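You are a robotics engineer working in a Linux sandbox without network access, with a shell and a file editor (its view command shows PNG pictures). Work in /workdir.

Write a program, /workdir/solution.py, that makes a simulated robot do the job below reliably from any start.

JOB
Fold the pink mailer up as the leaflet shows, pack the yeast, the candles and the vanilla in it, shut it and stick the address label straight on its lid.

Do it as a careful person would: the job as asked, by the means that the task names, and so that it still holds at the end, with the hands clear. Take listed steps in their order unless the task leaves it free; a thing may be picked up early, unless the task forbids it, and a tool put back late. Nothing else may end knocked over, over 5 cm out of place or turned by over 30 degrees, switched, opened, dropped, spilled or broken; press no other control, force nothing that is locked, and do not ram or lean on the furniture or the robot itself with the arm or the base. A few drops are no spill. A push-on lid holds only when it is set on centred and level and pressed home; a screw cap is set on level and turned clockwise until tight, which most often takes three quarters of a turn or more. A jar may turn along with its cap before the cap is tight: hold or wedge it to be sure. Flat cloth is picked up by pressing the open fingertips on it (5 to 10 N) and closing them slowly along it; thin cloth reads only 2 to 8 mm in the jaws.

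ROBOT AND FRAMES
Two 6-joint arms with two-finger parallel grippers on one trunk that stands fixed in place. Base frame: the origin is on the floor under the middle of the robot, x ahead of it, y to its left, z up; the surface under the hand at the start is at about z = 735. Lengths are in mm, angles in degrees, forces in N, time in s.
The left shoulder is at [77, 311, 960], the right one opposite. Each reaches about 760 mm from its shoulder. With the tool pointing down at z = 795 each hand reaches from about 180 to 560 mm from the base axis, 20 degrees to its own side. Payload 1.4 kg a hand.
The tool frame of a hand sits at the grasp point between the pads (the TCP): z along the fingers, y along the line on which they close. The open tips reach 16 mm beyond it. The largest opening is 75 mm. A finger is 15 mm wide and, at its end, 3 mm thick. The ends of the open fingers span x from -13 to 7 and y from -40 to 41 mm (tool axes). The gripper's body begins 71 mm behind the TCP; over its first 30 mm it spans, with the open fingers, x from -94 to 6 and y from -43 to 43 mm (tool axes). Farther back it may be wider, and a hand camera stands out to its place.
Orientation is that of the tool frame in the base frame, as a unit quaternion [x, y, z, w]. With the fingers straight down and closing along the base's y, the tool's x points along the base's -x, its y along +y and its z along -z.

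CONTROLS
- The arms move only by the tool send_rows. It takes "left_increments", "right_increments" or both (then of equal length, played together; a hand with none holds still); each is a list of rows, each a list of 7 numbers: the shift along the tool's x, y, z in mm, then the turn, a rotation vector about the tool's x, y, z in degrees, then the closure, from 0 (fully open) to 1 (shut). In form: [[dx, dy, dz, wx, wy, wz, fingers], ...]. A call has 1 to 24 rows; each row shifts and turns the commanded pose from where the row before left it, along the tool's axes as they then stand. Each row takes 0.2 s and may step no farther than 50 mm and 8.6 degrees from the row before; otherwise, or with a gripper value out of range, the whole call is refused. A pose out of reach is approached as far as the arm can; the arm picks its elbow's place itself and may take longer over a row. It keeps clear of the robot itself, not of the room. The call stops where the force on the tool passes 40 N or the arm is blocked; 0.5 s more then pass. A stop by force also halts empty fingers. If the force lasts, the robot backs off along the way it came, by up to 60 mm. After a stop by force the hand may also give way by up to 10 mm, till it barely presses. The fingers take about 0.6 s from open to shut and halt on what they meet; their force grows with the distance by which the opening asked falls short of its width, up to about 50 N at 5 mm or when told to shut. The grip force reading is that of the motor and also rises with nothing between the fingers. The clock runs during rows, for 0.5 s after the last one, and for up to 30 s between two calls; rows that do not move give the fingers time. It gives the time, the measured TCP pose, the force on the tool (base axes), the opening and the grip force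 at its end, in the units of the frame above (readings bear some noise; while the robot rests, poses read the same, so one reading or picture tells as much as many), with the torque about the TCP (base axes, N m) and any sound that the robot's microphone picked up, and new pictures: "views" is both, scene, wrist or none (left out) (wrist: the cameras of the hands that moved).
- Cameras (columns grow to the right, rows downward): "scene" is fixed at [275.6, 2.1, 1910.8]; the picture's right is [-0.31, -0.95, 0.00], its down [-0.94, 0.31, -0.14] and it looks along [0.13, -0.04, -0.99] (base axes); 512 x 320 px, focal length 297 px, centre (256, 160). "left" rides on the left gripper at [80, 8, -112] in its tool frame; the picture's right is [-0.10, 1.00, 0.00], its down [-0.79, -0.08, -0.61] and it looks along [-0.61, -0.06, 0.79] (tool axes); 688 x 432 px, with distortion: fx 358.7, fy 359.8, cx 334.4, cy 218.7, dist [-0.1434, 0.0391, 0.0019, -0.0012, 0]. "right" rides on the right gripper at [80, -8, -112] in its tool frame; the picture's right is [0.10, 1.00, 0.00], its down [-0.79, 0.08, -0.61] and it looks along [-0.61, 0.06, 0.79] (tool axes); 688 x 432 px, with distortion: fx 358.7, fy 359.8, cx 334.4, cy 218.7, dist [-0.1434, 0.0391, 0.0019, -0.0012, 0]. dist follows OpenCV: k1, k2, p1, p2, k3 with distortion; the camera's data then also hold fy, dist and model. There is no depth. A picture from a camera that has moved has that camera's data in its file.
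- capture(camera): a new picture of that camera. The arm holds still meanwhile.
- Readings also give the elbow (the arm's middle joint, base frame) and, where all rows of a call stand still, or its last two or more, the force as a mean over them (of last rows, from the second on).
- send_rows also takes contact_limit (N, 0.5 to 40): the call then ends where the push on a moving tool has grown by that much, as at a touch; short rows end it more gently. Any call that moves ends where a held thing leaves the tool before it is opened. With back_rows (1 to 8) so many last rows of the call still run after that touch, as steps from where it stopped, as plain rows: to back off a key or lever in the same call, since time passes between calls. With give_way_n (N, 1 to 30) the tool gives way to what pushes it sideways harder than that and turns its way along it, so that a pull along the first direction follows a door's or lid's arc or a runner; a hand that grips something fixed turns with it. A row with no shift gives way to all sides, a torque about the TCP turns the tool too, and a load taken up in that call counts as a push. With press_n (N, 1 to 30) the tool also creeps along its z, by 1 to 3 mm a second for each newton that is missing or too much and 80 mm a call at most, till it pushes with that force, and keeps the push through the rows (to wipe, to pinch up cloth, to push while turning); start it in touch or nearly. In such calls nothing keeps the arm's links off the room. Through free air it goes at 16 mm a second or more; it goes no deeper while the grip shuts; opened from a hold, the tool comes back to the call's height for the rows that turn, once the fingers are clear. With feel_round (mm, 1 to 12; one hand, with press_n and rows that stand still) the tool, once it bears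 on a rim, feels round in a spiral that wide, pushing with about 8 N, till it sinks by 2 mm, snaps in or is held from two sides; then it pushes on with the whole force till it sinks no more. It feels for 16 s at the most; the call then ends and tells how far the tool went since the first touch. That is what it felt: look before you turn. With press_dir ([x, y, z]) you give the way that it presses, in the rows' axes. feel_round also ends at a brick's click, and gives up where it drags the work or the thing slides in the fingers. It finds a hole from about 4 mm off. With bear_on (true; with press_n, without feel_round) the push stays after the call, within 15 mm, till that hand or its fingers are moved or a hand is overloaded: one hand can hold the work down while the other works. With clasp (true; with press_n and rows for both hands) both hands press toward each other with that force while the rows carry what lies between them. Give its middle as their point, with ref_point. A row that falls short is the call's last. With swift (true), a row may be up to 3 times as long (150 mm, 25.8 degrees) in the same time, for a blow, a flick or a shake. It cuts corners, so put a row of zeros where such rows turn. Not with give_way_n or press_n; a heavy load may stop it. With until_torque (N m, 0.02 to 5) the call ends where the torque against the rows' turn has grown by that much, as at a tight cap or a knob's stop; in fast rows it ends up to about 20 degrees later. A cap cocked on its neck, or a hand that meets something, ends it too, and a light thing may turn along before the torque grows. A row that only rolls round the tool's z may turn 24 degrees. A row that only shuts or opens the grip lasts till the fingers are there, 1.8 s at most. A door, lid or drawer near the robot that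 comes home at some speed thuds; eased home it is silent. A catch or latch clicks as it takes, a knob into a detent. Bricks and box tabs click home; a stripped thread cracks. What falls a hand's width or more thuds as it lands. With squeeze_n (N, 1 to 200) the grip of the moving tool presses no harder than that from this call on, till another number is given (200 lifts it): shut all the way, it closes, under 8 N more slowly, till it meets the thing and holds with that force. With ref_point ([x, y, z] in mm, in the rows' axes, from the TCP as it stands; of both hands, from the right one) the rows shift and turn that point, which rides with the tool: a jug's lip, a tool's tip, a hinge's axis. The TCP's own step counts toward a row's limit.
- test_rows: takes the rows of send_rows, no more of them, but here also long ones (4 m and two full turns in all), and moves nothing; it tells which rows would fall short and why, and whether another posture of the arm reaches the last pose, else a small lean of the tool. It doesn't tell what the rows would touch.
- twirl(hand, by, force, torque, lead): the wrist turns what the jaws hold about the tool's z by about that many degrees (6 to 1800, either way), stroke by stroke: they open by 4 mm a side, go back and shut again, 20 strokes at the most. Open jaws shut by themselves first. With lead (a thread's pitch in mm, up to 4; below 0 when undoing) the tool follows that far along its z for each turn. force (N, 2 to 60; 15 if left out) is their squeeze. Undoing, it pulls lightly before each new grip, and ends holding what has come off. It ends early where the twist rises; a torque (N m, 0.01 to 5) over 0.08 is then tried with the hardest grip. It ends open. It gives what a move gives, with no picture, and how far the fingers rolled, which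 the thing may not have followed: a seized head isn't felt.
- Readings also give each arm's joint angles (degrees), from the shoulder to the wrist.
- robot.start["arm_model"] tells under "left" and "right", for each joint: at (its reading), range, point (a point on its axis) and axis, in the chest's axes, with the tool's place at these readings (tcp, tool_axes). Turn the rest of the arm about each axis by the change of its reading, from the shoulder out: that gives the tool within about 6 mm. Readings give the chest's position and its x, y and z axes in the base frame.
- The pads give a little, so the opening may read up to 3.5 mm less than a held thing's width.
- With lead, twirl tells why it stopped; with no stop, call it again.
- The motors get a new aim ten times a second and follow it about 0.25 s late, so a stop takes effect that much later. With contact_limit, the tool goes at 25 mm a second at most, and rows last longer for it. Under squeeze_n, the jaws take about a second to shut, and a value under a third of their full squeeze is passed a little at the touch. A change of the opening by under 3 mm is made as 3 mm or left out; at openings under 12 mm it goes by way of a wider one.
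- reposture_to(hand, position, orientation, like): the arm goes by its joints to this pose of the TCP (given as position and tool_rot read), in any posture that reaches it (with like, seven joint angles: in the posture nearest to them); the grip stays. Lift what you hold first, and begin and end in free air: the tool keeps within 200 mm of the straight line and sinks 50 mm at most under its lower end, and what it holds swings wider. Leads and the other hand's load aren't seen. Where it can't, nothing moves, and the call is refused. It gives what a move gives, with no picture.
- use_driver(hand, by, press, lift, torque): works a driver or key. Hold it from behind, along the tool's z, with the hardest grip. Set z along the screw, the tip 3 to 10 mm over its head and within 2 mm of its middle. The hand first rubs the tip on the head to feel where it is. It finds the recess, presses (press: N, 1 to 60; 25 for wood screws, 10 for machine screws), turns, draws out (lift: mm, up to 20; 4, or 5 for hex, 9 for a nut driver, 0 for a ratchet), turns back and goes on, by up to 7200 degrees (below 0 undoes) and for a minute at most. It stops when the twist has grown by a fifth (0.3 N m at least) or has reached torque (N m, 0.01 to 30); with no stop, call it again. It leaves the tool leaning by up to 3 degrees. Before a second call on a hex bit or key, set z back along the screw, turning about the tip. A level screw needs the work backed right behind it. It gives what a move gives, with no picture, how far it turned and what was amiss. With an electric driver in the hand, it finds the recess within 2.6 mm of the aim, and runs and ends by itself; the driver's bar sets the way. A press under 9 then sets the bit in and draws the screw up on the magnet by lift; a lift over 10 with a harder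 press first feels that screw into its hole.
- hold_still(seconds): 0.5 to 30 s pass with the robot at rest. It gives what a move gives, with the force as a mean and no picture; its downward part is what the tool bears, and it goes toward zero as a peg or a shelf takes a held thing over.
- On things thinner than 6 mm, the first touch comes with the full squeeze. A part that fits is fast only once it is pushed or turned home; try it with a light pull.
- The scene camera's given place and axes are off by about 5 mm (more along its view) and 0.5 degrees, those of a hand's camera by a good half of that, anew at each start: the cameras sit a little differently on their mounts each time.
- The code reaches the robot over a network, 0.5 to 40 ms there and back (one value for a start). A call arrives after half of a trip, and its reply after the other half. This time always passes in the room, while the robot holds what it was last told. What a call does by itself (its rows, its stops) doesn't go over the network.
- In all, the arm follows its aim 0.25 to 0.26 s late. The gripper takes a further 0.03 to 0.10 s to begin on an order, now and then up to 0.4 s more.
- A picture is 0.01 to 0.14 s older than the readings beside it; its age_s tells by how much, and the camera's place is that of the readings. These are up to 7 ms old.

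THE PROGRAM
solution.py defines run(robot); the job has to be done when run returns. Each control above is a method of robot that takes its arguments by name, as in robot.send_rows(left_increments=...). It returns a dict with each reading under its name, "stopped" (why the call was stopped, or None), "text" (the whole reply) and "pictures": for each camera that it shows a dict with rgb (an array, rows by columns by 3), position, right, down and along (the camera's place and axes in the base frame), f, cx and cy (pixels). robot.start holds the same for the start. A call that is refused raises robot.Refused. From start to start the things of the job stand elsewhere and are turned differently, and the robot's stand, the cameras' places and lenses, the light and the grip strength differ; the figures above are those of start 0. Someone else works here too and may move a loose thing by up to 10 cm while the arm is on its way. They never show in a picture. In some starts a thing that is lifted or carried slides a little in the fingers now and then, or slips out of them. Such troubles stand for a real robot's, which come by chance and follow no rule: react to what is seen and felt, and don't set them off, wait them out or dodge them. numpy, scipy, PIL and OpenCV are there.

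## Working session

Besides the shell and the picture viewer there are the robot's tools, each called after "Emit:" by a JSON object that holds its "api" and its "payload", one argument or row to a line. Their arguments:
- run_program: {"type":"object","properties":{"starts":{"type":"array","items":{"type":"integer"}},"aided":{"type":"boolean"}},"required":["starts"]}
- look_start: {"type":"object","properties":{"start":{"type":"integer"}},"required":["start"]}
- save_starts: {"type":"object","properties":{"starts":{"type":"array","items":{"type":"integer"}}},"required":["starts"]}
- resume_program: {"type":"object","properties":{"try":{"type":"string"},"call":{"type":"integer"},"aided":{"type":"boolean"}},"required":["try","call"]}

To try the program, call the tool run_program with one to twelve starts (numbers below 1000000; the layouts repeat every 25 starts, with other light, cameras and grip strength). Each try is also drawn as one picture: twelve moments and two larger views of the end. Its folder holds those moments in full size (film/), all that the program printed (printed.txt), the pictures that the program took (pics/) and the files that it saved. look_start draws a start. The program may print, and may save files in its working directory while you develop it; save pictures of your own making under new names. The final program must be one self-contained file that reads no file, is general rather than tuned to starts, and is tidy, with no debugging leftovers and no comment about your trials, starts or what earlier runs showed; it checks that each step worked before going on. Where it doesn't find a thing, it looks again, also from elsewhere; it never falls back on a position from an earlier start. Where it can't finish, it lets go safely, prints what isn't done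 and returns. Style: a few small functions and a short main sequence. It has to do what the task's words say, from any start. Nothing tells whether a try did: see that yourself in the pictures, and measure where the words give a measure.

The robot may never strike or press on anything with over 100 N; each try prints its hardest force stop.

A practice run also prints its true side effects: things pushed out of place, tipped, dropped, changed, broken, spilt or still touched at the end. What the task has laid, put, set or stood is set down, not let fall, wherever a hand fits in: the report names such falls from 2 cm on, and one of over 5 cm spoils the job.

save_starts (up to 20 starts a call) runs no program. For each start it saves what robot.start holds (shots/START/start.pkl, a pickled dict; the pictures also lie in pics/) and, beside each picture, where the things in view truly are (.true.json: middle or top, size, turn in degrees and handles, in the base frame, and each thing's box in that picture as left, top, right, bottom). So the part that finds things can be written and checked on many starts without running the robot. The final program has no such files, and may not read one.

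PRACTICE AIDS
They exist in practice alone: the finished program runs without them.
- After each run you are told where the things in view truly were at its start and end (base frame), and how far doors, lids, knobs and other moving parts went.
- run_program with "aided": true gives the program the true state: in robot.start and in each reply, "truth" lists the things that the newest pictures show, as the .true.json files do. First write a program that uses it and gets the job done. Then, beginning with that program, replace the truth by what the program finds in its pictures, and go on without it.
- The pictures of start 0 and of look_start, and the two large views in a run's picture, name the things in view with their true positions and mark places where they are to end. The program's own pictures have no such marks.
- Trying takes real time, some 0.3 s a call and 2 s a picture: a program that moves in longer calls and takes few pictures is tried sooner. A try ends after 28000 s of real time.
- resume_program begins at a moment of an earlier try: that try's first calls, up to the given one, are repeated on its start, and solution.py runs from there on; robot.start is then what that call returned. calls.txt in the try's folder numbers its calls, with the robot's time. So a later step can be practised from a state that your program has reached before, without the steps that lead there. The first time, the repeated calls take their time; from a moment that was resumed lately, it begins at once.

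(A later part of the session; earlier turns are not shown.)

```bash
cd /workdir && cat dev/dt.py dev/dry2.py dev/lk.py mk.sh pics.sh last.sh
```

```text
np.set_printoptions(precision=1, suppress=True, linewidth=200)
import pickle,time,traceback,glob
LONG={'front':'front wall','back':'back wall','lid':'lid','flap':'tuck flap'}; ABBR={'front':'F','back':'B','lid':'lid','flap':'flap'}
for s_,w_ in((1,'left'),(-1,'right')):
    for k_,l_,a_ in(('front ear','front ear','e%sF'),('back ear','back ear','e%sB'),('wing','lid wing','w%s'),('outer','outer wall','%so'),('top','wall top','%st'),('inner','inner wall','%si')):
        LONG[k_,s_]=w_+' '+l_; ABBR[k_,s_]=a_%w_[0].upper()
SHORT={'pink mailer '+LONG[k]:ABBR[k] for k in LONG}
D=dict(calls=0,T={},age={},off=(np.zeros(2),np.zeros(2),0.),truth=False,looks=0,table=None,verbose=True)
_print=print
def print(*a):
    with open('log.txt','a') as f: _print(*a,file=f)
def ang(n):
    t=D['T'].get('pink mailer '+LONG[n]); return t['now'] if t else 0.
def toworld(x,y,h):
    a,b,d=D['off']; return np.r_[b+(turn(Z,d)@vec(x-a[0],y-a[1],0))[:2],wrap(h+d)]
def truebox(raw=False):
    T,A=D['T'],D['age']; l,r='pink mailer left wall top','pink mailer right wall top'
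    if A.get('pink mailer',-1)>=min(A.get(l,-1),A.get(r,-1)): t=T['pink mailer']; v=(*t['centre'][:2],t['yaw']+90)
    else: l,r=vec(*T[l]['pivot']),vec(*T[r]['pivot']); v=(*(l+r)[:2]/2,math.degrees(math.atan2(r[0]-l[0],l[1]-r[1])))
    return vec(*v) if raw else toworld(*v)
def tr(b):
    o=[]; done=all(ang((k,s))>80 for k in('top',) for s in(1,-1))
    for t in b.last.get('truth') or []:
        if 'now' in t and abs(t['now'])>1.9 and not(done and 86<t['now']<94 and ('wall' in t['name'] or 'ear' in t['name'])): o.append('%s=%.0f'%(SHORT.get(t['name'],t['name']),t['now']))
    return ' '.join(['M%.0f,%.0f y%.0f t%s'%(*truebox(),D['T'].get('pink mailer',{}).get('tilt'))]+sorted(o)) if D['T'] else ''
def show(b,arm,F,tag='',aim=None):
    i=lambda v:','.join('%.0f'%x for x in v)
    print('  #%d'%D['calls'],tag,arm.name[0],'tip',i(F.local(arm.pose.p)),'err',i(F.local(arm.pose.p)-F.local((aim or arm.aim).p)),'F',i(F.axes.T@arm.force),'w',arm.width,tr(b))
def tab(b,arm,tag):
    if not D['T']: return
    a,t,i=[ang((k,arm.side)) for k in('outer','top','inner')]
    r=np.radians(np.cumsum([a,t,i])); y=98.5+np.cos(r)@[69,7,68.5]; z=np.sin(r)@[69,7,68.5]
    print('  #%d'%D['calls'],tag,'w',arm.width,'F',arm.force,'at',Place(*truebox()).toward(arm).local(arm.pose.p),a,t,i,'tab %.1f %.1f'%(y,z),'clicks',b.clicks)
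NAMES={'yellow':'yeast','blue':'candles','green':'vanilla','white':'address label'}
def cart(b,c,tag):
    t=D['T'].get(NAMES[c.colour])
    if not t: return
    w=toworld(*t['centre'][:2],t['yaw']+90); M=Place(*truebox())
    print('  #%d'%D['calls'],tag,t['name'],'est',c.state,'off',c.state[:2]-w[:2],'%.1f'%wrap(c.state[2]-w[2],180),'z',t['centre'][2],'tilt',t['tilt'],'w',b.left.width,'inbox',M.local(vec(*w[:2],0))[:2],'%.0f'%wrap(w[2]-M.heading,180))
def lab(b,arm,P,tag):
    t=D['T'].get('address label')
    if not t: return
    w=toworld(*t['centre'][:2],t['yaw']+90)
    print('  #%d'%D['calls'],tag,'tip',P.local(arm.pose.p),'F',arm.force,'w',arm.width,P.local(vec(*w[:2],t['centre'][2])),'yaw %.1f'%wrap(w[2]-P.heading),'tilt',t['tilt'],t['foot_top_z'])
KEEP=('q_aim','push','bias','lag','grip','point','cal','sent','q','reading','width','force')
def armstate(a): return {k:(tuple(v) if isinstance(v,Pose) else v if np.isscalar(v) else v.copy()) for k in KEEP for v in[getattr(a,k)]}
def setarm(a,d): a.__dict__.update({k:Pose(*v) if isinstance(v,tuple) else v for k,v in d.items()})
def things(t): return [t.box,t.label,t.feeder,*t.cartons.values()]
SEEN=[]
_see,_look,_adjust=see,look,adjust
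def see(b,arm=None):
    v=_see(b,arm); p=dict(D['cap']['pictures'][arm.name if arm else 'scene']); p['rgb']=cv2.imencode('.png',np.asarray(p['rgb']))[1]
    SEEN.append((p,[armstate(a) for a in b.arms],arm.name if arm else None)); return v
def adjust(arm,views,box):
    s=_adjust(arm,views,box); print('cal',arm.name,len(views),'%.2f'%s,arm.cal)
    if D['T']: t=truebox(True); D['off']=(t[:2],box.state[:2].copy(),wrap(box.state[2]-t[2]))
    return s
def look(b,box,*arms,**k):
    SEEN.clear(); before=box.state.copy(); t0=time.time(); err=None
    try: _look(b,box,*arms,**k)
    except Failed as e: err=e
    D['looks']+=1; true=np.r_[truebox(),[ang(n) for n in box.FOLDS]] if D['T'] else None
    pickle.dump((SEEN,before,true,D['step']),open('look%02d.pkl'%D['looks'],'wb'))
    if D['T']:
        d=wrap(box.state-true)
        print('#%d look%d'%(D['calls'],D['looks']),box.state[:3],'off',d[:3],' '.join('%s=%.0f%s'%(ABBR[n],t,'(%+.0f)'%e if abs(e)>2.5 else '') for n,t,e in zip(box.FOLDS,true[3:],d[3:]) if abs(t)>1.9 or abs(e)>2.5),err or '')
        if D['truth'] and D['step'] not in('survey','clear_station','bring_to_station','recalibrate'): box.state=true; err=None
    else: print('#%d look%d'%(D['calls'],D['looks']),box.state,err or '')
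    if err: raise err
    return box.place
def devrun(robot,resume=None,stop=None,truth=False,steps=None):
    class Shim: pass
    steps=steps or STEPS; s=Shim(); table=Table(); first=0; points={}
    if resume:
        run_=glob.glob('/workdir/runs/%s*'%resume)[0]; s.start=pickle.load(open(run_+'/start.pkl','rb')); points=pickle.load(open(run_+'/points.pkl','rb'))
        name=min(points,key=lambda k:(round(abs(points[k]['t']-robot.start['time_s']),1),-points[k]['i'])); P=points[name]; print('resume',name,P['t'],robot.start['time_s'])
        first=[f.__name__ for f in steps].index(name); points={k:v for k,v in points.items() if v['i']<P['i']}
    else: s.start=robot.start
    pickle.dump(dict(s.start),open('start.pkl','wb')); b=Bot(s); note=b.note
    def rec(r):
        note(r)
        for t in r.get('truth') or []: D['T'][t['name']]=t; D['age'][t['name']]=D['calls']
        for l in r['text'].split('\n'):
            if l and not l.startswith(('left','right','time_s','chest','truth','stops so','picture','scene')): print('  #%d TEXT'%D['calls'],l[:200])
    b.note=rec; rec({**robot.start,'text':''})
    if resume:
        for a,d in zip(b.arms,P['arms']): setarm(a,d)
        for t,v in zip(things(table),P['things']): t.state=v
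        table.edge,table.station=P['table']; D.update(P['D'])
    class Count:
        Refused=getattr(robot,'Refused',Exception)
        def capture(s,camera):
            D['calls']+=1; D['cap']=r=robot.capture(camera=camera)
            for t in r.get('truth') or []: D['T'][t['name']]=t; D['age'][t['name']]=D['calls']
            return r
        def __getattr__(s,n):
            D['calls']+=1; return getattr(robot,n)
    b.robot=Count(); D['truth']=truth; D['bot']=b; D['table']=table
    for i,step in list(enumerate(steps))[first:]:
        D['step']=n=step.__name__
        points[n]=dict(i=i,t=b.last['time_s'],arms=[armstate(a) for a in b.arms],things=[t.state.copy() for t in things(table)],table=(table.edge,table.station),D=pickle.loads(pickle.dumps({k:D[k] for k in('calls','T','age','off','looks')})))
        pickle.dump(points,open('points.pkl','wb')); print('== %s  resume call %d  t=%.0f'%(n,D['calls']+1,b.last['time_s']))
        if n==stop: break
        try: step(b,table)
        except Failed as e:
            print('FAILED',n,'#%d'%D['calls'],e,[f.name for f in traceback.extract_tb(e.__traceback__)][1:],tr(b)); _print('FAILED',n,e); return
        if n=='survey':
            print('edge',table.edge,'station',table.station)
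            for c in things(table)[3:]+[table.label]: cart(b,c,'found')
    print('END t=%.0f'%b.last['time_s'],tr(b))
"""whole-sequence dry run without vision: python3 dev/dry2.py LAYOUT.. (env DX,DY,DH shift the box at each look)"""
import sys,pickle,os,json,numpy as np
os.makedirs('/workdir/tmp/dry',exist_ok=True); os.chdir('/workdir/tmp/dry')
geo={}; exec(open('/workdir/dev/geo.py').read(),geo)
KNOWN=[('raise_front','hands'),('label_box','feeder'),('raise_front','r keepout')]*('ALL' not in os.environ)
def one(s):
    open('log.txt','w').close()
    G={}; exec(compile(open('/workdir/tmp/sol_dry.py').read(),'solution.py','exec'),G); D=G['D']; vec=G['vec']
    st=pickle.load(open('/workdir/shots/%d/start.pkl'%s,'rb')); st.pop('truth',None); T={}
    for c in ['scene','right','left']:
        for t in json.load(open(f'/workdir/shots/{s}/pics/000_{c}.true.json'))['things']: T[t['name']]=t
    arms=[G['Arm'](n,st) for n in('left','right')]; v0=G['View'](st['pictures']['scene'],arms); warn={}
    def flag(k,v):
        f=sys._getframe(); names=[]
        while f: names.append(f.f_code.co_name); f=f.f_back
        who=[n for n in names if n not in('flag','send','play','go','travel','send_rows','land','follow','jaws','<listcomp>','<dictcomp>','check','command','see_from','<lambda>')][0]
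        k=(D['step'],who,k); warn[k]=min(v,warn.get(k,1e9))
    class Fake:
        t=0; start=st
        def step(s,dt):
            s.t+=dt; b=D['bot']; r=dict(time_s=s.t,stopped=None,text='heard: click' if D['step'].endswith('side') and np.linalg.norm(b.left.push+b.right.push)>29 else '',pictures={})
            for a in b.arms:
                q=a.q_aim; p,R=a.chain(q)[:2]; k=a.name+'_'
                r.update({k+'joint angles':list(np.insert(q,2,0)),k+'tool_rot':G['Rotation'].from_matrix(R).as_quat(),k+'position':p-R@G['TIP'],k+'wrist_force':[0,0,0],k+'gripper_width':round(max(2.5,75*(1-a.grip)),1)})
            return r
        def send_rows(s,**k): return s.step(.5+.2*len(k.get('left_increments') or k['right_increments']))
        def hold_still(s,seconds): return s.step(seconds)
    pics=[0]
    def see(b,arm=None): pics[0]+=1; return v0
    def search(view,th,*a):
        if not th.state.any(): t=T[G['NAMES'].get(th.colour,'pink mailer')]; th.state=np.r_[*t['centre'][:2],G['wrap'](t['yaw']+90),th.state[3:]]
        return 1
    def look(b,box,*arms,**k):
        for a in arms:
            if not G['lookout'](b,a,box): flag('no lookout '+a.name,0)
        pics[0]+=1
        if D['step'] in('recalibrate','lift_back') and not D.get(D['step']): D[D['step']]=1; box.state[:3]+=[float(os.environ.get(k,0)) for k in('DX','DY','DH')]*np.array([1,*[D['step']=='recalibrate']*2])
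        return box.place
    G.update(see=see,search=search,look=look,refine=lambda *a,**k:1,adjust=lambda a,v,b:(G['print']('views',len(v)),1)[1],holds=lambda *a:True)
    cmd=G['Arm'].command; last={}
    def command(a,pose):
        out=cmd(a,pose); q=a.q_aim; m=np.minimum(q-a.limits[:,0],a.limits[:,1]-q)
        if m.min()<5: flag('%s J%d'%(a.name[0],m.argmin()),m.min())
        w=round(75*(1-a.grip)/5)*5; P=geo['handpts'](G['Pose'](out.p+out.R@G['TIP'],out.R),w,a.side); near=P[abs(P[:,1])<300,0]
        if len(near) and near.min()<162: flag(a.name[0]+' keepout',near.min())
        p,R,_=a.true_pose(q); P=np.vstack([geo['handpts'](G['Pose'](p,R),w,a.side),geo['armpts'](a,q)]); last[a.side]=P[::3]; tb=D['table']
        if len(last)==2:
            d=G['cdist'](*last.values()).min()
            if d<20: flag('hands',d)
        if tb.feeder.state.any():
            L=tb.feeder.place.local(P); d=np.linalg.norm(np.maximum(abs(L-[0,0,37.5])-[59,60,37.5],0),axis=1).min()
            if d<10: flag('feeder',d)
        d=(tb.edge+495+(P[:,2]-735)*.55-P[:,0]).min()
        if tb.edge and d<20: flag('leaflet',d)
        if sys._getframe(3).f_code.co_name=='travel' or sys._getframe(2).f_code.co_name=='travel':
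            if tb.box.state.any():
                L=tb.box.place.local(P); F=dict(zip(tb.box.FOLDS,tb.box.state[3:]))
                if (abs(L[:,1])<280).any():
                    d={n:geo['pdist'](L,F,n).min() for n in G['PANELS']}; n=min(d,key=d.get)
                    if d[n]<14: flag('%s %s'%(a.name[0],n),d[n])
        return out
    G['Arm'].command=command; G['_print']=lambda *a,**k:print(*a,**k) if k else None
    f=Fake(); G['run'](f); log=open('log.txt').read().split('\n')
    print('##',s,'t=%.0f calls %d pics %d'%(f.t,D['calls'],pics[0]),*[l for l in log if l.startswith(('edge','FAILED'))],'views',*[l[6:] for l in log if l.startswith('views')])
    print('  ','; '.join('%s/%s %s %.0f'%(*k,v) for k,v in warn.items() if (k[0],k[2]) not in KNOWN),flush=True)
for s in sys.argv[1:]: one(int(s))
exec(open('/workdir/dev/off.py').read())
ABBR=dict(zip(Mailer.FOLDS,'F B lid flap eLF eLB wL Lo Lt Li eRF eRB wR Ro Rt Ri'.split()))
def load(run,n):
    import glob
    d=glob.glob('/workdir/runs/%s'%run)[0]; st=pickle.load(open(d+'/start.pkl','rb'))
    seen,before,true,step=pickle.load(open(d+'/look%02d.pkl'%n,'rb'))[:4]; views=[]
    for p,states,name in seen:
        arms=[Arm(k,st) for k in('left','right')]
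        for a,s in zip(arms,states): a.__dict__.update({k:Pose(*v) if isinstance(v,tuple) else v for k,v in s.items()})
        p=dict(p); p['rgb']=cv2.imdecode(p['rgb'],1); v=View(p,arms,dict(left=arms[0],right=arms[1]).get(name))
        v.rgb=cv2.undistort(p['rgb'],v.lens,vec(*p.get('dist',[0]*5))); v.name=name; views.append(v)
    return views,before,true,step
def draw(views,*states,name='tmp/a.png',mask=False):
    I=[]; box=Mailer()
    for v in views:
        im=v.rgb[...,::-1].copy() if not mask else cv2.cvtColor(np.uint8(v.evidence('pink')*127+128),cv2.COLOR_GRAY2BGR); k=688/im.shape[1]; im=cv2.resize(im,(688,432))
        for s,c in zip(states,[(0,200,0),(255,0,0),(0,0,255)]):
            for o in box.outlines(v,s): cv2.polylines(im,[np.int32(np.clip((o+.5)*k-.5,-3e3,3e3)*16)],True,c,1,cv2.LINE_AA,4)
        I.append(im)
    if len(I)%2: I.append(I[0]*0)
    cv2.imwrite('/workdir/'+name,np.vstack([np.hstack(I[i:i+2]) for i in range(0,len(I),2)]))
def diff(s,true):
    d=wrap(s-true); return '%s '%d[:3]+' '.join('%s=%.0f%s'%(ABBR[n],t,'(%+.0f)'%e if abs(e)>2.5 else '') for n,t,e in zip(Mailer.FOLDS,true[3:],d[3:]) if abs(e)>2.5)
#!/bin/sh
# mk.sh "devrun arguments" [extra dev file]
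cat src/a_core.py src/b_blank.py src/c_see.py src/c2_look.py src/d_fold.py src/d2_set.py src/e_pack.py src/f_lid.py src/g_label.py src/h_main.py dev/dt.py $2 > solution.py
printf '\n\ndef run(robot):\n    devrun(robot,%s)\n' "$1" >> solution.py
#!/bin/sh
# pics.sh NAME.. : pictures of the newest run (or RUN=dir) whose names start so -> tmp/a.png
python3 - "${RUN:-$(./last.sh)}" "$@" <<'P'
import glob,cv2,numpy as np,sys
f=[g for n in sys.argv[2:] for g in sorted(glob.glob(sys.argv[1]+'/pics/'+n+'*.png'))]; print([x.split('/')[-1] for x in f])
I=[cv2.resize(cv2.imread(x),(688,432)) for x in f]
if len(I)%2: I.append(I[0]*0)
cv2.imwrite('tmp/a.png',np.vstack([np.hstack(I[i:i+2]) for i in range(0,len(I),2)]))
P
#!/bin/bash
ls -dt /workdir/runs/*/ | head -1
```

```bash
cd /workdir; ls runs | tail -12; cat dev/geo.py dev/off.py
```

```text
076_start1
077_start1
077_start10
077_start14
078_start1
078_start10
078_start12
078_start16
078_start20
078_start3
078_start5
078_start8
import sys,pickle
exec(open('/workdir/src/a_core.py').read()+open('/workdir/src/b_blank.py').read())
np.set_printoptions(precision=1,suppress=True,linewidth=200)
ST=pickle.load(open('/workdir/shots/17/start.pkl','rb'))
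ARMS={1:Arm('left',ST),-1:Arm('right',ST)}
def cloud(w,side=1):
    P=[]
    for z in np.r_[0,2,5,np.arange(9,73,5)]:
        xs=np.interp(z,(0,21,44,57,63),(-6,-25,-50,-70,-96)); t=np.interp(z,(0,20,40,60),(3,8,17,26))
        for x in np.linspace(6,xs,int((6-xs)/9)+2):
            for s in(1,-1): P+=[(x,s*w/2,-z),(x,s*(w/2+t),-z)]
    n=len(P)
    for x in np.linspace(-90,6,9):
        for y in np.linspace(-45,45,8): P+=[(x,y,-74),(x,y,-95)]
    for z in range(100,230,12):
        for a in np.arange(12)*np.pi/6: P.append((-44+30*np.cos(a),30*np.sin(a),-z))
    for x in range(-10,70,8): P+=[(x,8*side+d,-135+e) for d,e in((7,0),(-7,0),(0,7),(0,-7))]
    for d in np.random.RandomState(0).randn(40,3): P.append(vec(82,8*side,-130)+16*unit(d))
    return np.array(P)-[2,0,0]
_C={}
def handpts(pose,w,side=1):
    if (w,side) not in _C: _C[w,side]=cloud(w,side)
    return pose.p+_C[w,side]@pose.R.T
SPH=np.array([unit(d) for d in np.random.RandomState(1).randn(24,3)])
def armpts(arm,q):
    p,R,pts,ax=arm.chain(q); w=p+R@vec(-46,0,-245)
    C=[(w,38),((w+pts[3])/2,38)]+[(pts[3]+(pts[2]-pts[3])*s,40) for s in np.linspace(0,1,7)]
    return np.vstack([c+r*SPH for c,r in C])
def pdist(P,folds,name):
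    R,t=lift(folds,name); L=(P-t)@R; O=np.array(PANELS[name][3]); A=O; B=np.roll(O,-1,0); E=B-A
    D=L[:,None,:2]-A[None]; s=np.clip((D*E).sum(2)/(E*E).sum(1),0,1); d=np.linalg.norm(D-s[...,None]*E,axis=2).min(1)
    cr=E[:,0]*D[...,1]-E[:,1]*D[...,0]; inside=(cr<=0).all(1)|(cr>=0).all(1)
    return np.hypot(np.where(inside,0,d),np.maximum(abs(L[:,2]-1.5)-1.5,0))
def ik(side,pose):
    arm=ARMS[side]; best=None
    for seed in(vec(side*20,20,85,70,90,0),vec(side*20,20,85,20,90,90),vec(side*20,20,85,20,90,-90)):
        q,m=arm.solve(pose,seed)
        if best is None or m<best[1]: best=q,m
        if m<1: break
    q,m=best; marg=np.minimum(q-arm.limits[:,0],arm.limits[:,1]-q)
    return q,m,marg
def report(tag,side,p,R,w,folds,base=(420,-30),skip=(),other=None,show=True,tipfree=10):
    """p,R in the mirrored frame of the arm `side`; folds are given for side=+1 as the working side"""
    pose=Pose(vec(*p),R); P=handpts(pose,w); pl=Place(*base,0,side); q,m,marg=ik(side,pl(p,R))
    P=np.vstack([P,pl.local(armpts(ARMS[side],q))]); far=np.linalg.norm((P-pose.p)[:,None]-np.outer([w/2,-w/2],R[:,1]),axis=2).min(1)>tipfree
    d={n:pdist(P[far],folds,n).min() for n in PANELS if n not in skip}; d['table']=P[far,2].min()
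    if other is not None:
        from scipy.spatial import cKDTree
        d['other']=cKDTree(other).query(P)[0].min()
    near=sorted(d.items(),key=lambda kv:kv[1])[:3]; wr=pl(p,R).p+pl(p,R).R@vec(-46,0,-245)
    if show: print(tag,'miss %.0f'%m,'q',q.round().astype(int),'marg %d@%d'%(marg.min(),marg.argmin()),'wrist',wr.round().astype(int),' '.join('%s:%.0f'%(k if isinstance(k,str) else k[0]+'+-'[k[1]<0],v) for k,v in near))
    return m,marg,d,P
def grip(folds,name,spot,az,cam,tilt=0):
    """tip at flat spot, fingers pointing along flat azimuth az, camera 90*cam further"""
    z=turn(Z,az)@X; R0=frame(z,turn(Z,90*cam)@z); R,t=lift(folds,name); return R@vec(*spot,1.5)+t,R@R0@turn(X,tilt)
def az(a): return (math.cos(math.radians(a)),math.sin(math.radians(a)))
def clear(p,R,w,folds,names,tipfree=12,tip=0):
    P=handpts(Pose(vec(*p),R),w); P=P[np.linalg.norm(P-p-tip*R[:,1],axis=1)>tipfree]
    return [pdist(P,folds,n).min() for n in names]+[P[:,2].min()]
def contact(folds,name,spot,off=5):
    R,t=lift(folds,name); return R@vec(*spot,1.5-off)+t, R@Z
def feasible(p,R,bases):
    worst=99
    for side,b in bases:
        q,m,marg=ik(side,Place(*b,0,side)(p,R)); worst=min(worst,marg.min() if m<1 else -m)
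    return worst
def touch(folds,name,spot,R,w=0,tip=0):
    """tip position at which the hand just touches the panel's outer face; also the flat contact point"""
    Rp,t=lift(folds,name); p=Rp@vec(*spot,0)+t; L=(handpts(Pose(p-tip*R[:,1],R),w)-t)@Rp
    O=np.array(PANELS[name][3]); E=np.roll(O,-1,0)-O; D=L[:,None,:2]-O[None]; cr=E[:,0]*D[...,1]-E[:,1]*D[...,0]
    ins=(cr<=0).all(1)|(cr>=0).all(1); k=np.nonzero(ins)[0][L[ins,2].argmax()]
    return p-Rp[:,2]*L[k,2],L[k],Rp[:,2]
def along(name,folds,keys,angles,side_bases,w=0,other=None,extra=None):
    K=np.array(keys,float)
    for e in angles:
        u,v,a,lx,ly=[np.interp(e,K[:,0],K[:,i]) for i in range(1,6)]
        f={**folds,(extra or name):e}; R=hand(a,lx,ly); p,c,n=touch(f,name,(u,v),R,w); Rp,t=lift(f,name); off=-((p-t)@Rp)[2]
        s,b=side_bases[0]
        report('%3d off %.0f p%s c%s ik%d'%(e,off,p.round().astype(int),c.round().astype(int),feasible(p,R,side_bases)),s,p,R,w,f,b,skip=[name],other=other)
BOTH=[(1,(430,-30)),(-1,(430,-30))]
import sys,pickle,time,json
for f in 'a_core b_blank c_see c2_look'.split(): exec(compile(open(f'/workdir/src/{f}.py').read(),f,'exec'))
np.set_printoptions(precision=1,suppress=True,linewidth=200)
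def truth(i):
    T={}
    for c in ['scene','right','left']:
        for t in json.load(open(f'/workdir/shots/{i}/pics/000_{c}.true.json'))['things']: T[t['name']]=t
    return T
def wrap(a,m=360): return (a+m/2)%m-m/2
```

```bash
cd /workdir && grep -v "slide\|TEXT" runs/078_start1/log.txt | cut -c1-190 | awk '/== recalibrate/{f=1} f' | head -150
```

```text
== recalibrate  resume call 128  t=173
#159 look6 [387.7 -35.4   1.4] off [-0.2 -0.7  0.9]  
cal left 10 0.89 [-0.9 -0.7  0.3  2.1 -3.   0.  13.7  5.5 -1.1 -1.  -0.6  2.2 -0.2  0.1 -0.1]
#191 look7 [387.7 -35.4   1.4] off [ 0.  0. -0.]  
cal right 10 0.89 [-0.3 -1.   0.9  3.  -0.7  0.8 20.4 -1.6 -1.7 -7.3  0.5  7.7  0.2  0.1  0.1]
== break_creases  resume call 192  t=262
  #197 pinched l tip -7,168,3 err -7,0,0 F 0,-2,25 w 69.8 M388,-34 y1 t0
  #200 rolled l tip -4,172,4 err -4,4,1 F 1,0,23 w 62.0 M388,-34 y1 t0 Li=45
held True
#210 look8 [388.6 -34.1   1.4] off [0.9 0.2 0. ] Li=22 
  #216 pinched r tip -6,168,2 err -6,0,-1 F 0,-3,24 w 71.6 M388,-36 y1 t0 Li=22
  #219 rolled r tip -3,172,1 err -3,5,-2 F 1,0,24 w 62.3 M388,-36 y1 t0 Li=22 Ri=44
held True
#229 look9 [388.8 -36.1   1.4] off [1.1 0.2 0.1] Li=22 Ri=22 
  #233 pinched r tip 54,115,2 err -1,1,-1 F 1,-1,27 w 67.6 M388,-36 y1 t0 Li=22 Ri=22
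  #236 rolled r tip 53,111,-2 err -3,-3,-5 F 1,-1,21 w 55.2 M387,-35 y1 t0 B=2 Li=22 Ri=22
held False
#246 look10 [385.1 -36.1   1. ] off [-1.6 -0.7 -0.3] B=2(+18) Li=22(+4) Ri=22(+3) the mailer is not to be seen as it should be
== lift_back  resume call 247  t=370
  #253 back 23 r tip 250,58,59 err -3,-2,-5 F 4,-1,-1 w 0.0 M387,-35 y1 t0 B=2
  #254 back 36 r tip 227,61,111 err -2,1,-0 F 3,-1,-1 w 0.0 M387,-35 y1 t0 B=2
  #255 back 50 r tip 192,60,154 err -3,-0,2 F 3,-1,-1 w 0.0 M387,-35 y1 t0 B=2
  #256 back 63 r tip 154,60,185 err -2,-0,-2 F 2,0,-0 w 0.0 M387,-35 y1 t0 B=2
  #257 back 76 r tip 106,61,207 err 1,1,-1 F 3,-0,-0 w 0.0 M387,-35 y1 t0 B=2
  #258 back 90 r tip 48,60,210 err -3,-0,-0 F 3,1,0 w 0.0 M387,-35 y1 t0 B=2
  #259 back 90 r tip 52,61,210 err 1,1,0 F -2,-0,-0 w 0.0 M387,-35 y1 t0 B=2
  #260 back 90 r tip 49,59,209 err -2,-1,-0 F -3,0,-1 w 0.0 M387,-35 y1 t0 B=2
stroke True
  #263 back left r tip 235,121,119 err 0,1,-4 F 3,0,-0 w 0.0 M387,-35 y1 t0 B=2
#278 look11 [418.9 -40.5   1.7] off [ 0.1 -1.3 -0.7] B=3(+38) Li=22(+3) Ri=21(+3) the mailer is not to be seen as it should be
== raise_front  resume call 279  t=422
  #283 pinched r tip -56,58,4 err -1,-2,1 F 1,-0,23 w 71.6 M420,-38 y2 t0 B=2 Li=22 Ri=21
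  #286 rolled r tip -59,62,2 err -3,2,-1 F -1,-1,22 w 64.5 M420,-38 y2 t0 B=2 F=43 Li=22 Ri=21
held True
#296 look12 [416.6 -36.8   1.9] off [-3.1  1.4 -0.4] F=21(+7) B=2 Li=22(+3) Ri=21(+4) 
  #303 front 24 r tip -125,61,16 err 1,1,3 F -1,0,-4 w 0.0 M420,-38 y2 t0 B=2 F=24 Li=22
  #304 front 37 r tip -120,62,25 err -2,2,-1 F -4,1,-1 w 0.0 M420,-38 y2 t0 B=2 F=33
  #305 front 49 r tip -117,63,29 err -9,3,-7 F -7,2,0 w 0.0 M420,-38 y2 t0 B=2 F=38
  #306 front 49 r tip -109,64,37 err -2,4,1 F -6,1,-0 w 0.0 M420,-38 y2 t0 B=2 F=46
  #307 front 62 r tip -99,63,41 err -4,3,-2 F -9,4,5 w 0.0 M423,-37 y3 t0 B=2 F=54
  #308 front 62 r tip -80,57,49 err 15,-3,6 F -4,3,2 w 0.0 M423,-37 y3 t0 B=2 F=71
  #309 front 74 r tip -76,56,51 err 6,-4,4 F -3,0,-2 w 0.0 M423,-37 y3 t0 B=2 F=76
  #310 front 87 r tip -70,56,52 err -1,-4,2 F -4,1,-1 w 0.0 M423,-37 y3 t0 B=2 F=82
  #311 front 99 r tip -56,56,51 err 2,-4,1 F -7,1,1 w 0.0 M423,-37 y3 t0 B=2 F=98
  #312 front 112 r tip -48,56,49 err -0,-4,1 F -5,-1,1 w 0.0 M423,-37 y3 t0 B=2 F=108
  #313 front 124 r tip -42,64,42 err -4,4,-2 F -4,1,2 w 0.0 M423,-37 y3 t0 B=2 F=119 Ri=21
  #314 front 137 r tip -31,64,35 err -3,4,-3 F -6,0,4 w 0.0 M423,-37 y3 t0 B=2 F=134 Ri=21
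  #315 front 150 r tip -27,63,31 err -7,3,1 F -7,2,11 w 0.0 M423,-37 y3 t0 B=2 F=140 eLF=-10 eRF=-10
  #316 front 150 r tip -26,63,30 err -6,3,-1 F -8,0,12 w 0.0 M423,-37 y3 t0 B=2 F=143 eLF=-17 eRF=-17
  #317 front 150 r tip -25,63,29 err -5,3,-2 F -7,1,13 w 0.0 M423,-37 y3 t0 B=2 F=145 eLF=-22 eRF=-22
  #318 front 150 r tip -24,63,30 err -4,3,-1 F -9,1,10 w 0.0 M423,-37 y3 t0 B=2 F=145 eLF=-23 eRF=-23
stroke True
  #321 front left r tip -96,61,65 err -0,1,-2 F 3,-2,-1 w 0.0 M423,-37 y3 t0 B=2 F=86 eLF=-10 eRF=-10
#330 look13 [424.1 -41.5   2.2] off [ 1.3 -4.4 -1.1] F=85 B=3 eLF=-10 Li=22(+4) eRF=-10 Ri=21 
== raise_back  resume call 331  t=500
  #337 back 43 r tip 207,56,130 err -5,-4,-1 F 5,-1,0 w 0.0 M423,-37 y3 t0 F=85 Li=22 eLF=-10
  #338 back 56 r tip 176,61,168 err -1,1,-3 F 3,0,-0 w 0.0 M423,-37 y3 t0 B=3 F=85 Li=22 eLF=-10
  #339 back 69 r tip 132,61,198 err -1,1,-3 F 5,0,-0 w 0.0 M423,-37 y3 t0 B=3 F=85 Li=22 eLF=-10
  #340 back 83 r tip 78,61,210 err -1,1,-1 F 1,-0,0 w 0.0 M423,-37 y3 t0 B=3 F=85 Li=22 eLF=-10
  #341 back 96 r tip 25,59,206 err -2,-1,-1 F -0,1,-0 w 0.0 M423,-37 y3 t0 B=3 F=85 Li=22 eLF=-10 eRF=-10
  #342 back 109 r tip -15,61,195 err 4,1,1 F 3,-0,-0 w 0.0 M423,-37 y3 t0 B=3 F=85 Li=22 eLF=-10 eRF=-10
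  #343 back 109 r tip -21,60,193 err -2,0,-0 F 3,0,1 w 0.0 M423,-37 y3 t0 B=3 F=85 Li=22 eLF=-10 eRF=-10
  #344 back 122 r tip -60,60,169 err 2,0,-0 F 1,-0,-1 w 0.0 M423,-37 y3 t0 B=3 F=85 Li=22 eLF=-10 eRF=-10
  #345 back 136 r tip -94,63,135 err 3,3,-1 F 0,-0,1 w 0.0 M423,-37 y3 t0 B=3 F=85 Li=22 eLF=-10 eRF=-10
  #346 back 136 r tip -98,60,137 err -1,-0,0 F 2,0,0 w 0.0 M423,-37 y3 t0 B=3 F=85 Li=22 eLF=-10 eRF=-10
  #347 back 136 r tip -97,60,136 err 0,0,0 F -0,0,0 w 0.0 M423,-37 y3 t0 B=3 F=85 Li=22 eLF=-10 eRF=-10
stroke True
  #350 back left r tip 147,122,212 err 2,2,-1 F -4,-1,-1 w 0.0 M423,-37 y3 t0 B=3 F=85 Li=22 eLF=-10
#358 look14 [424.3 -37.6   2.4] off [ 1.5 -0.5 -0.9] F=85 B=3(+78) eLF=-10 Li=22(+3) eRF=-10 Ri=21(+3) the mailer is not to be seen as it should be
== turn_back_ears  resume call 359  t=554
  #365 back ear -1 l tip 70,140,16 err -11,1,-9 F 3,0,-3 w 0.0 M423,-37 y3 t0 B=3 F=85 Li=22 eRF=-10
  #366 back ear 11 l tip 71,138,34 err 1,-2,5 F 2,1,-0 w 0.0 M423,-37 y3 t0 B=3 F=85 Li=22 eRF=-10
  #367 back ear 24 l tip 57,134,35 err -2,-3,2 F 2,-0,-2 w 0.0 M423,-37 y3 t0 B=3 F=85 Li=22 eLF=-10 eRF=-10
  #368 back ear 37 l tip 52,131,38 err 1,-2,2 F 2,1,0 w 0.0 M423,-37 y3 t0 B=3 F=85 Li=22 eLF=-10 eRF=-10
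  #369 back ear 51 l tip 44,125,41 err 0,-1,2 F 1,1,-2 w 0.0 M423,-37 y3 t0 B=3 F=85 Li=22 eLF=-10 eRF=-10
  #370 back ear 64 l tip 41,119,42 err 3,1,1 F 3,0,-3 w 0.0 M423,-37 y3 t0 B=3 F=85 Li=22 eLF=-10 eRF=-10
  #371 back ear 77 l tip 36,110,44 err 1,0,2 F 2,-0,-2 w 0.0 M423,-37 y3 t0 B=3 F=85 Li=22 eLF=-10 eRF=-10
  #372 back ear 90 l tip 36,99,44 err 3,-1,1 F 2,-1,-1 w 0.0 M423,-37 y3 t0 B=3 F=85 Li=22 eLF=-10 eRF=-10
  #373 back ear 104 l tip 33,90,45 err 1,0,1 F 1,1,-2 w 0.0 M423,-37 y3 t0 B=3 F=85 Li=22 eLF=-10 eRF=-10
  #374 back ear 117 l tip 37,81,43 err 3,2,1 F 3,-1,-1 w 0.0 M423,-37 y3 t0 B=3 F=85 Li=22 eLF=-10 eRF=-10
  #375 back ear 130 l tip 41,71,42 err 3,1,1 F -1,2,2 w 0.0 M423,-37 y3 t0 B=3 F=85 Li=22 eLF=-10 eRF=-10
  #376 back ear 143 l tip 49,63,41 err 4,1,2 F -1,1,1 w 0.0 M423,-37 y3 t0 B=3 F=85 eLF=-10 eRF=-10
  #377 back ear 157 l tip 54,58,35 err 2,3,-1 F -0,1,0 w 0.0 M423,-37 y3 t0 B=3 F=85 eLF=-10 eRF=-10
  #378 back ear 157 l tip 53,55,36 err 1,0,0 F 1,-0,-1 w 0.0 M423,-37 y3 t0 B=3 F=85 eLF=-10 eRF=-10
  #379 back ear 157 l tip 50,56,33 err -2,0,-2 F -1,1,-1 w 0.0 M423,-37 y3 t0 B=3 F=85 eLF=-10 eRF=-10
stroke True
  #382 back ear left l tip 30,137,82 err -3,-0,-1 F 1,-1,-2 w 0.0 M423,-37 y3 t0 B=3 F=85 Li=22 eLF=-10 eRF=-10
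#391 look15 [424.8 -40.3   2.5] off [ 2.1 -3.1 -0.9] F=85 B=3(+61) eLF=-10 eLB=-0(+89) Li=22(+5) eRF=-10 Ri=21(+3) the mailer is not to be seen as it should be
  #398 back ear -1 r tip 77,138,21 err -4,-2,-4 F 2,-0,-2 w 0.0 M423,-37 y3 t0 B=3 F=85 Ri=21 eLF=-10
  #399 back ear 11 r tip 66,139,33 err -4,-1,4 F 2,1,-1 w 0.0 M423,-37 y3 t0 B=3 F=85 Ri=21 eLF=-10
  #400 back ear 24 r tip 57,134,34 err -3,-3,1 F 2,-0,-0 w 0.0 M423,-37 y3 t0 B=3 F=85 Ri=21 eLF=-10 eRF=-10
  #401 back ear 37 r tip 53,131,37 err 2,-2,1 F 2,1,-0 w 0.0 M423,-37 y3 t0 B=3 F=85 Ri=21 eLF=-10 eRF=-10
  #402 back ear 51 r tip 43,124,38 err -0,-2,-1 F 1,1,-0 w 0.0 M423,-37 y3 t0 B=3 F=85 Ri=21 eLF=-10 eRF=-10
  #403 back ear 64 r tip 39,119,43 err 2,1,2 F 2,0,-2 w 0.0 M423,-37 y3 t0 B=3 F=85 Ri=21 eLF=-10 eRF=-10
  #404 back ear 77 r tip 35,110,43 err 1,0,1 F 3,1,-2 w 0.0 M423,-37 y3 t0 B=3 F=85 Ri=21 eLF=-10 eRF=-10
  #405 back ear 90 r tip 34,101,43 err 2,1,-1 F 1,0,-1 w 0.0 M423,-37 y3 t0 B=3 F=85 Ri=21 eLF=-10 eRF=-10
  #406 back ear 104 r tip 35,91,45 err 3,2,2 F 2,-0,-1 w 0.0 M423,-37 y3 t0 B=3 F=85 Ri=21 eLF=-10 eRF=-10
  #407 back ear 117 r tip 37,80,43 err 3,1,1 F 1,-0,-1 w 0.0 M423,-37 y3 t0 B=3 F=85 Ri=21 eLF=-10 eRF=-10
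  #408 back ear 130 r tip 41,71,42 err 3,1,1 F 1,-0,-0 w 0.0 M423,-37 y3 t0 B=3 F=85 Ri=21 eLF=-10 eRF=-10
  #409 back ear 143 r tip 47,63,40 err 3,2,2 F 1,1,2 w 0.0 M423,-37 y3 t0 B=3 F=85 eLF=-10 eRF=-10
  #410 back ear 157 r tip 52,59,34 err -0,4,-2 F -2,0,2 w 0.0 M423,-37 y3 t0 B=3 F=85 eLF=-10 eRF=-10
  #411 back ear 157 r tip 52,55,35 err -0,-1,-0 F -0,1,-2 w 0.0 M423,-37 y3 t0 B=3 F=85 eLF=-10 eRF=-10
  #412 back ear 157 r tip 55,56,37 err 3,1,2 F 0,-0,-1 w 0.0 M423,-37 y3 t0 B=3 F=85 eLF=-10 eRF=-10
stroke True
  #415 back ear left r tip 34,140,79 err 0,3,-4 F -0,-1,-2 w 0.0 M423,-37 y3 t0 B=3 F=85 Ri=21 eLF=-10 eRF=-10
#424 look16 [425.6 -38.7   2.7] off [ 1.8 -1.6 -0.6] F=85 B=3(+60) eLF=-10 Li=22 eRF=-10 eRB=0(+89) Ri=21(+3) the mailer is not to be seen as it should be
== left_side  resume call 425  t=648
  #429 gripped r tip 39,107,49 err -3,1,-4 F -0,0,-0 w 0.3 M424,-37 y3 t2 B=3 F=85 Ri=21 eLF=-10 eRF=-10
  #430 anchored r tip -19,110,8 err -39,14,-30 F 2,-1,6 w 0.3 M423,-37 y3 t0 B=3 F=82 Li=22 Ri=21 eLF=-10 eRF=-10
  #436 gripped l tip -55,126,54 err -7,4,-1 F -1,3,2 w 32.2 M423,-37 y3 t0 F=82 Li=22 Ri=21 eLF=6 eRF=-10
  #439 turned l tip -49,67,53 err 3,0,-2 F 0,-2,-2 w 2.8 M426,-38 y1 t0 F=82 Li=22 Ri=21 eLF=152 eRF=-10
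  #442 ear left l tip -27,93,151 err 6,1,-4 F -1,2,-1 w 21.4 M426,-38 y1 t0 B=3 F=82 Ri=21 eLF=88 eRF=-10
#446 look17 [425.3 -36.6   1. ] off [-0.5  1.5 -0.4] F=82 B=3(+79) eLF=88 Li=22(+3) eRF=-10 Ri=21(+3) the mailer is not to be seen as it should be
  #450 side 27 l tip -10,234,20 err 0,1,2 F 0,1,-2 w 0.0 M426,-38 y1 t0 F=82 Li=23 Ri=21 eLF=88 eRF=-10
  #451 side 40 l tip -10,225,42 err 0,1,0 F -1,2,-2 w 0.0 M426,-38 y1 t0 F=82 Li=30 Lo=6 Lt=5 Ri=21 eLF=88 eRF=-10
  #452 side 53 l tip -10,208,65 err 0,-1,2 F 0,2,-1 w 0.0 M426,-38 y1 t1 F=82 Li=39 Lo=10 Lt=9 Ri=21 eLF=88 eRF=-10
  #453 side 67 l tip -9,190,86 err 1,0,0 F 0,1,-1 w 0.0 M426,-38 y1 t2 F=81 Li=46 Lo=14 Lt=12 Ri=21 Ro=2 eLF=88 eRF=-10
  #454 side 80 l tip -9,165,105 err 1,-0,1 F -1,2,-1 w 0.0 M426,-38 y1 t3 F=81 Li=51 Lo=26 Lt=13 Ri=21 Ro=3 eLF=88 eRB=2 eRF=-10
  #455 side 93 l tip -9,165,112 err -0,-3,1 F 1,0,0 w 55.8 M426,-38 y1 t1 F=81 Li=46 Lo=49 Lt=10 Ri=21 eLF=88 eRF=-10
  #456 side 107 l tip -9,147,114 err -1,-2,-2 F -1,2,0 w 71.9 M426,-38 y1 t0 F=81 Li=44 Lo=63 Lt=10 Ri=21 eLF=88 eRF=-10
  #457 side 120 l tip -9,118,115 err -1,-3,-0 F -2,2,0 w 71.9 M426,-38 y1 t0 F=81 Li=40 Lo=80 Lt=8 Ri=21 eLF=88 eRF=-10
  #458 side 133 l tip -8,96,108 err -1,-5,0 F -3,2,0 w 71.9 M426,-38 y1 t0 F=81 Li=40 Lo=90 Lt=8 Ri=21 eLF=90 eRF=-10
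  #459 side 146 l tip -7,90,99 err -0,-1,2 F 1,-0,2 w 71.9 M426,-38 y1 t0 F=81 Li=46 Lo=90 Lt=10 Ri=21 eLF=91 eRF=-10
  #460 side 160 l tip -7,82,86 err -0,0,1 F 1,-0,2 w 66.0 M426,-38 y1 t0 F=81 Li=57 Lo=90 Lt=13 Ri=21 eLF=90 eRF=-10
  #461 side 173 l tip -7,76,73 err -0,1,-2 F -0,0,2 w 62.0 M426,-38 y1 t0 F=81 Li=73 Lo=90 Lt=13 Ri=21 eLF=90 eRF=-10
  #462 side 186 l tip -9,81,61 err -1,6,-4 F -1,2,3 w 58.3 M426,-38 y1 t0 F=81 Li=94 Lo=87 Lt=13 Ri=21 eLF=89 eRF=-10
  #463 side 200 l tip -13,80,54 err -5,4,-2 F 0,1,2 w 54.2 M426,-38 y1 t0 F=81 Li=108 Lo=83 Lt=11 Ri=21 eLF=88 eRF=-10
  #464 side 213 l tip -11,80,52 err -2,-0,4 F -3,2,6 w 49.0 M426,-38 y1 t0 F=82 Li=117 Lo=87 Lt=4 Ri=21 eLF=94 eRF=-10
  #465 side 226 l tip -10,88,36 err -1,6,-4 F -0,1,2 w 44.6 M426,-38 y1 t0 F=82 Li=134 Lo=90 Lt=11 Ri=21 eLF=90 eRF=-10
  #466 side 240 l tip -10,86,35 err -0,-1,2 F -2,-2,2 w 37.8 M426,-38 y1 t0 F=82 Li=133 Lo=90 Lt=13 Ri=21 eLF=90 eRF=-10
  #467 side 240 l tip -10,86,33 err 0,0,0 F -4,0,4 w 37.8 M426,-38 y1 t0 F=82 Li=133 Lo=90 Lt=15 Ri=21 eLF=90 eRF=-10
  #468 side 240 l tip -9,86,33 err 0,0,0 F -1,-2,5 w 37.8 M426,-38 y1 t0 F=82 Li=133 Lo=90 Lt=15 Ri=21 eLF=90 eRF=-10
  #471 pinched w 9.0 F [-1.6  3.   3.1] at [-9.6 97.6 30.4] 90.4 55.9 123.5 tab 92.0 4.4 clicks 0
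  #473 leant w 18.0 F [-1.1 -2.7  1.4] at [-52.8  98.6  27.2] 90.4 52.1 122.8 tab 86.9 5.0 clicks 0
  #476 pressed w 10.8 F [-3.9 -6.1 33. ] at [-53.6  96.4  18.1] 89.9 76.1 104.1 tab 91.9 2.2 clicks 0
  #478 eased w 11.2 F [-3.3 -1.1 30.4] at [-55.   95.5  16.9] 90.1 88.8 91.4 tab 91.7 0.6 clicks 2
  #479 seated w 11.2 F [-4.3  1.6 15.6] at [-49.2  94.5  21.2] 90.4 89.3 90.4 tab 91.1 0.5 clicks 2
== right_side  resume call 480  t=742
#487 look18 [427.5 -43.   -3.7] off [ 4.8 -1.8 -1.1] F=88 B=3(+80) eLF=90 eLB=-0(+90) Lo=90 Lt=90 Li=90 eRF=-10 Ri=21(+5) 
  #492 gripped r tip -55,126,55 err -6,4,-0 F -1,1,1 w 24.5 M424,-41 y-3 t0 F=89 Li=90 Lo=90 Lt=90 Ri=21 eLF=90 eRF=2
FAILED right_side #494 a pose was out of reach ['right_side', 'turn_ear', 'go', 'play', 'send'] M423,-41 y-3 t0 B=3 F=88 Li=90 Lo=90 Lt=90 eLF=90 eRF=149
```

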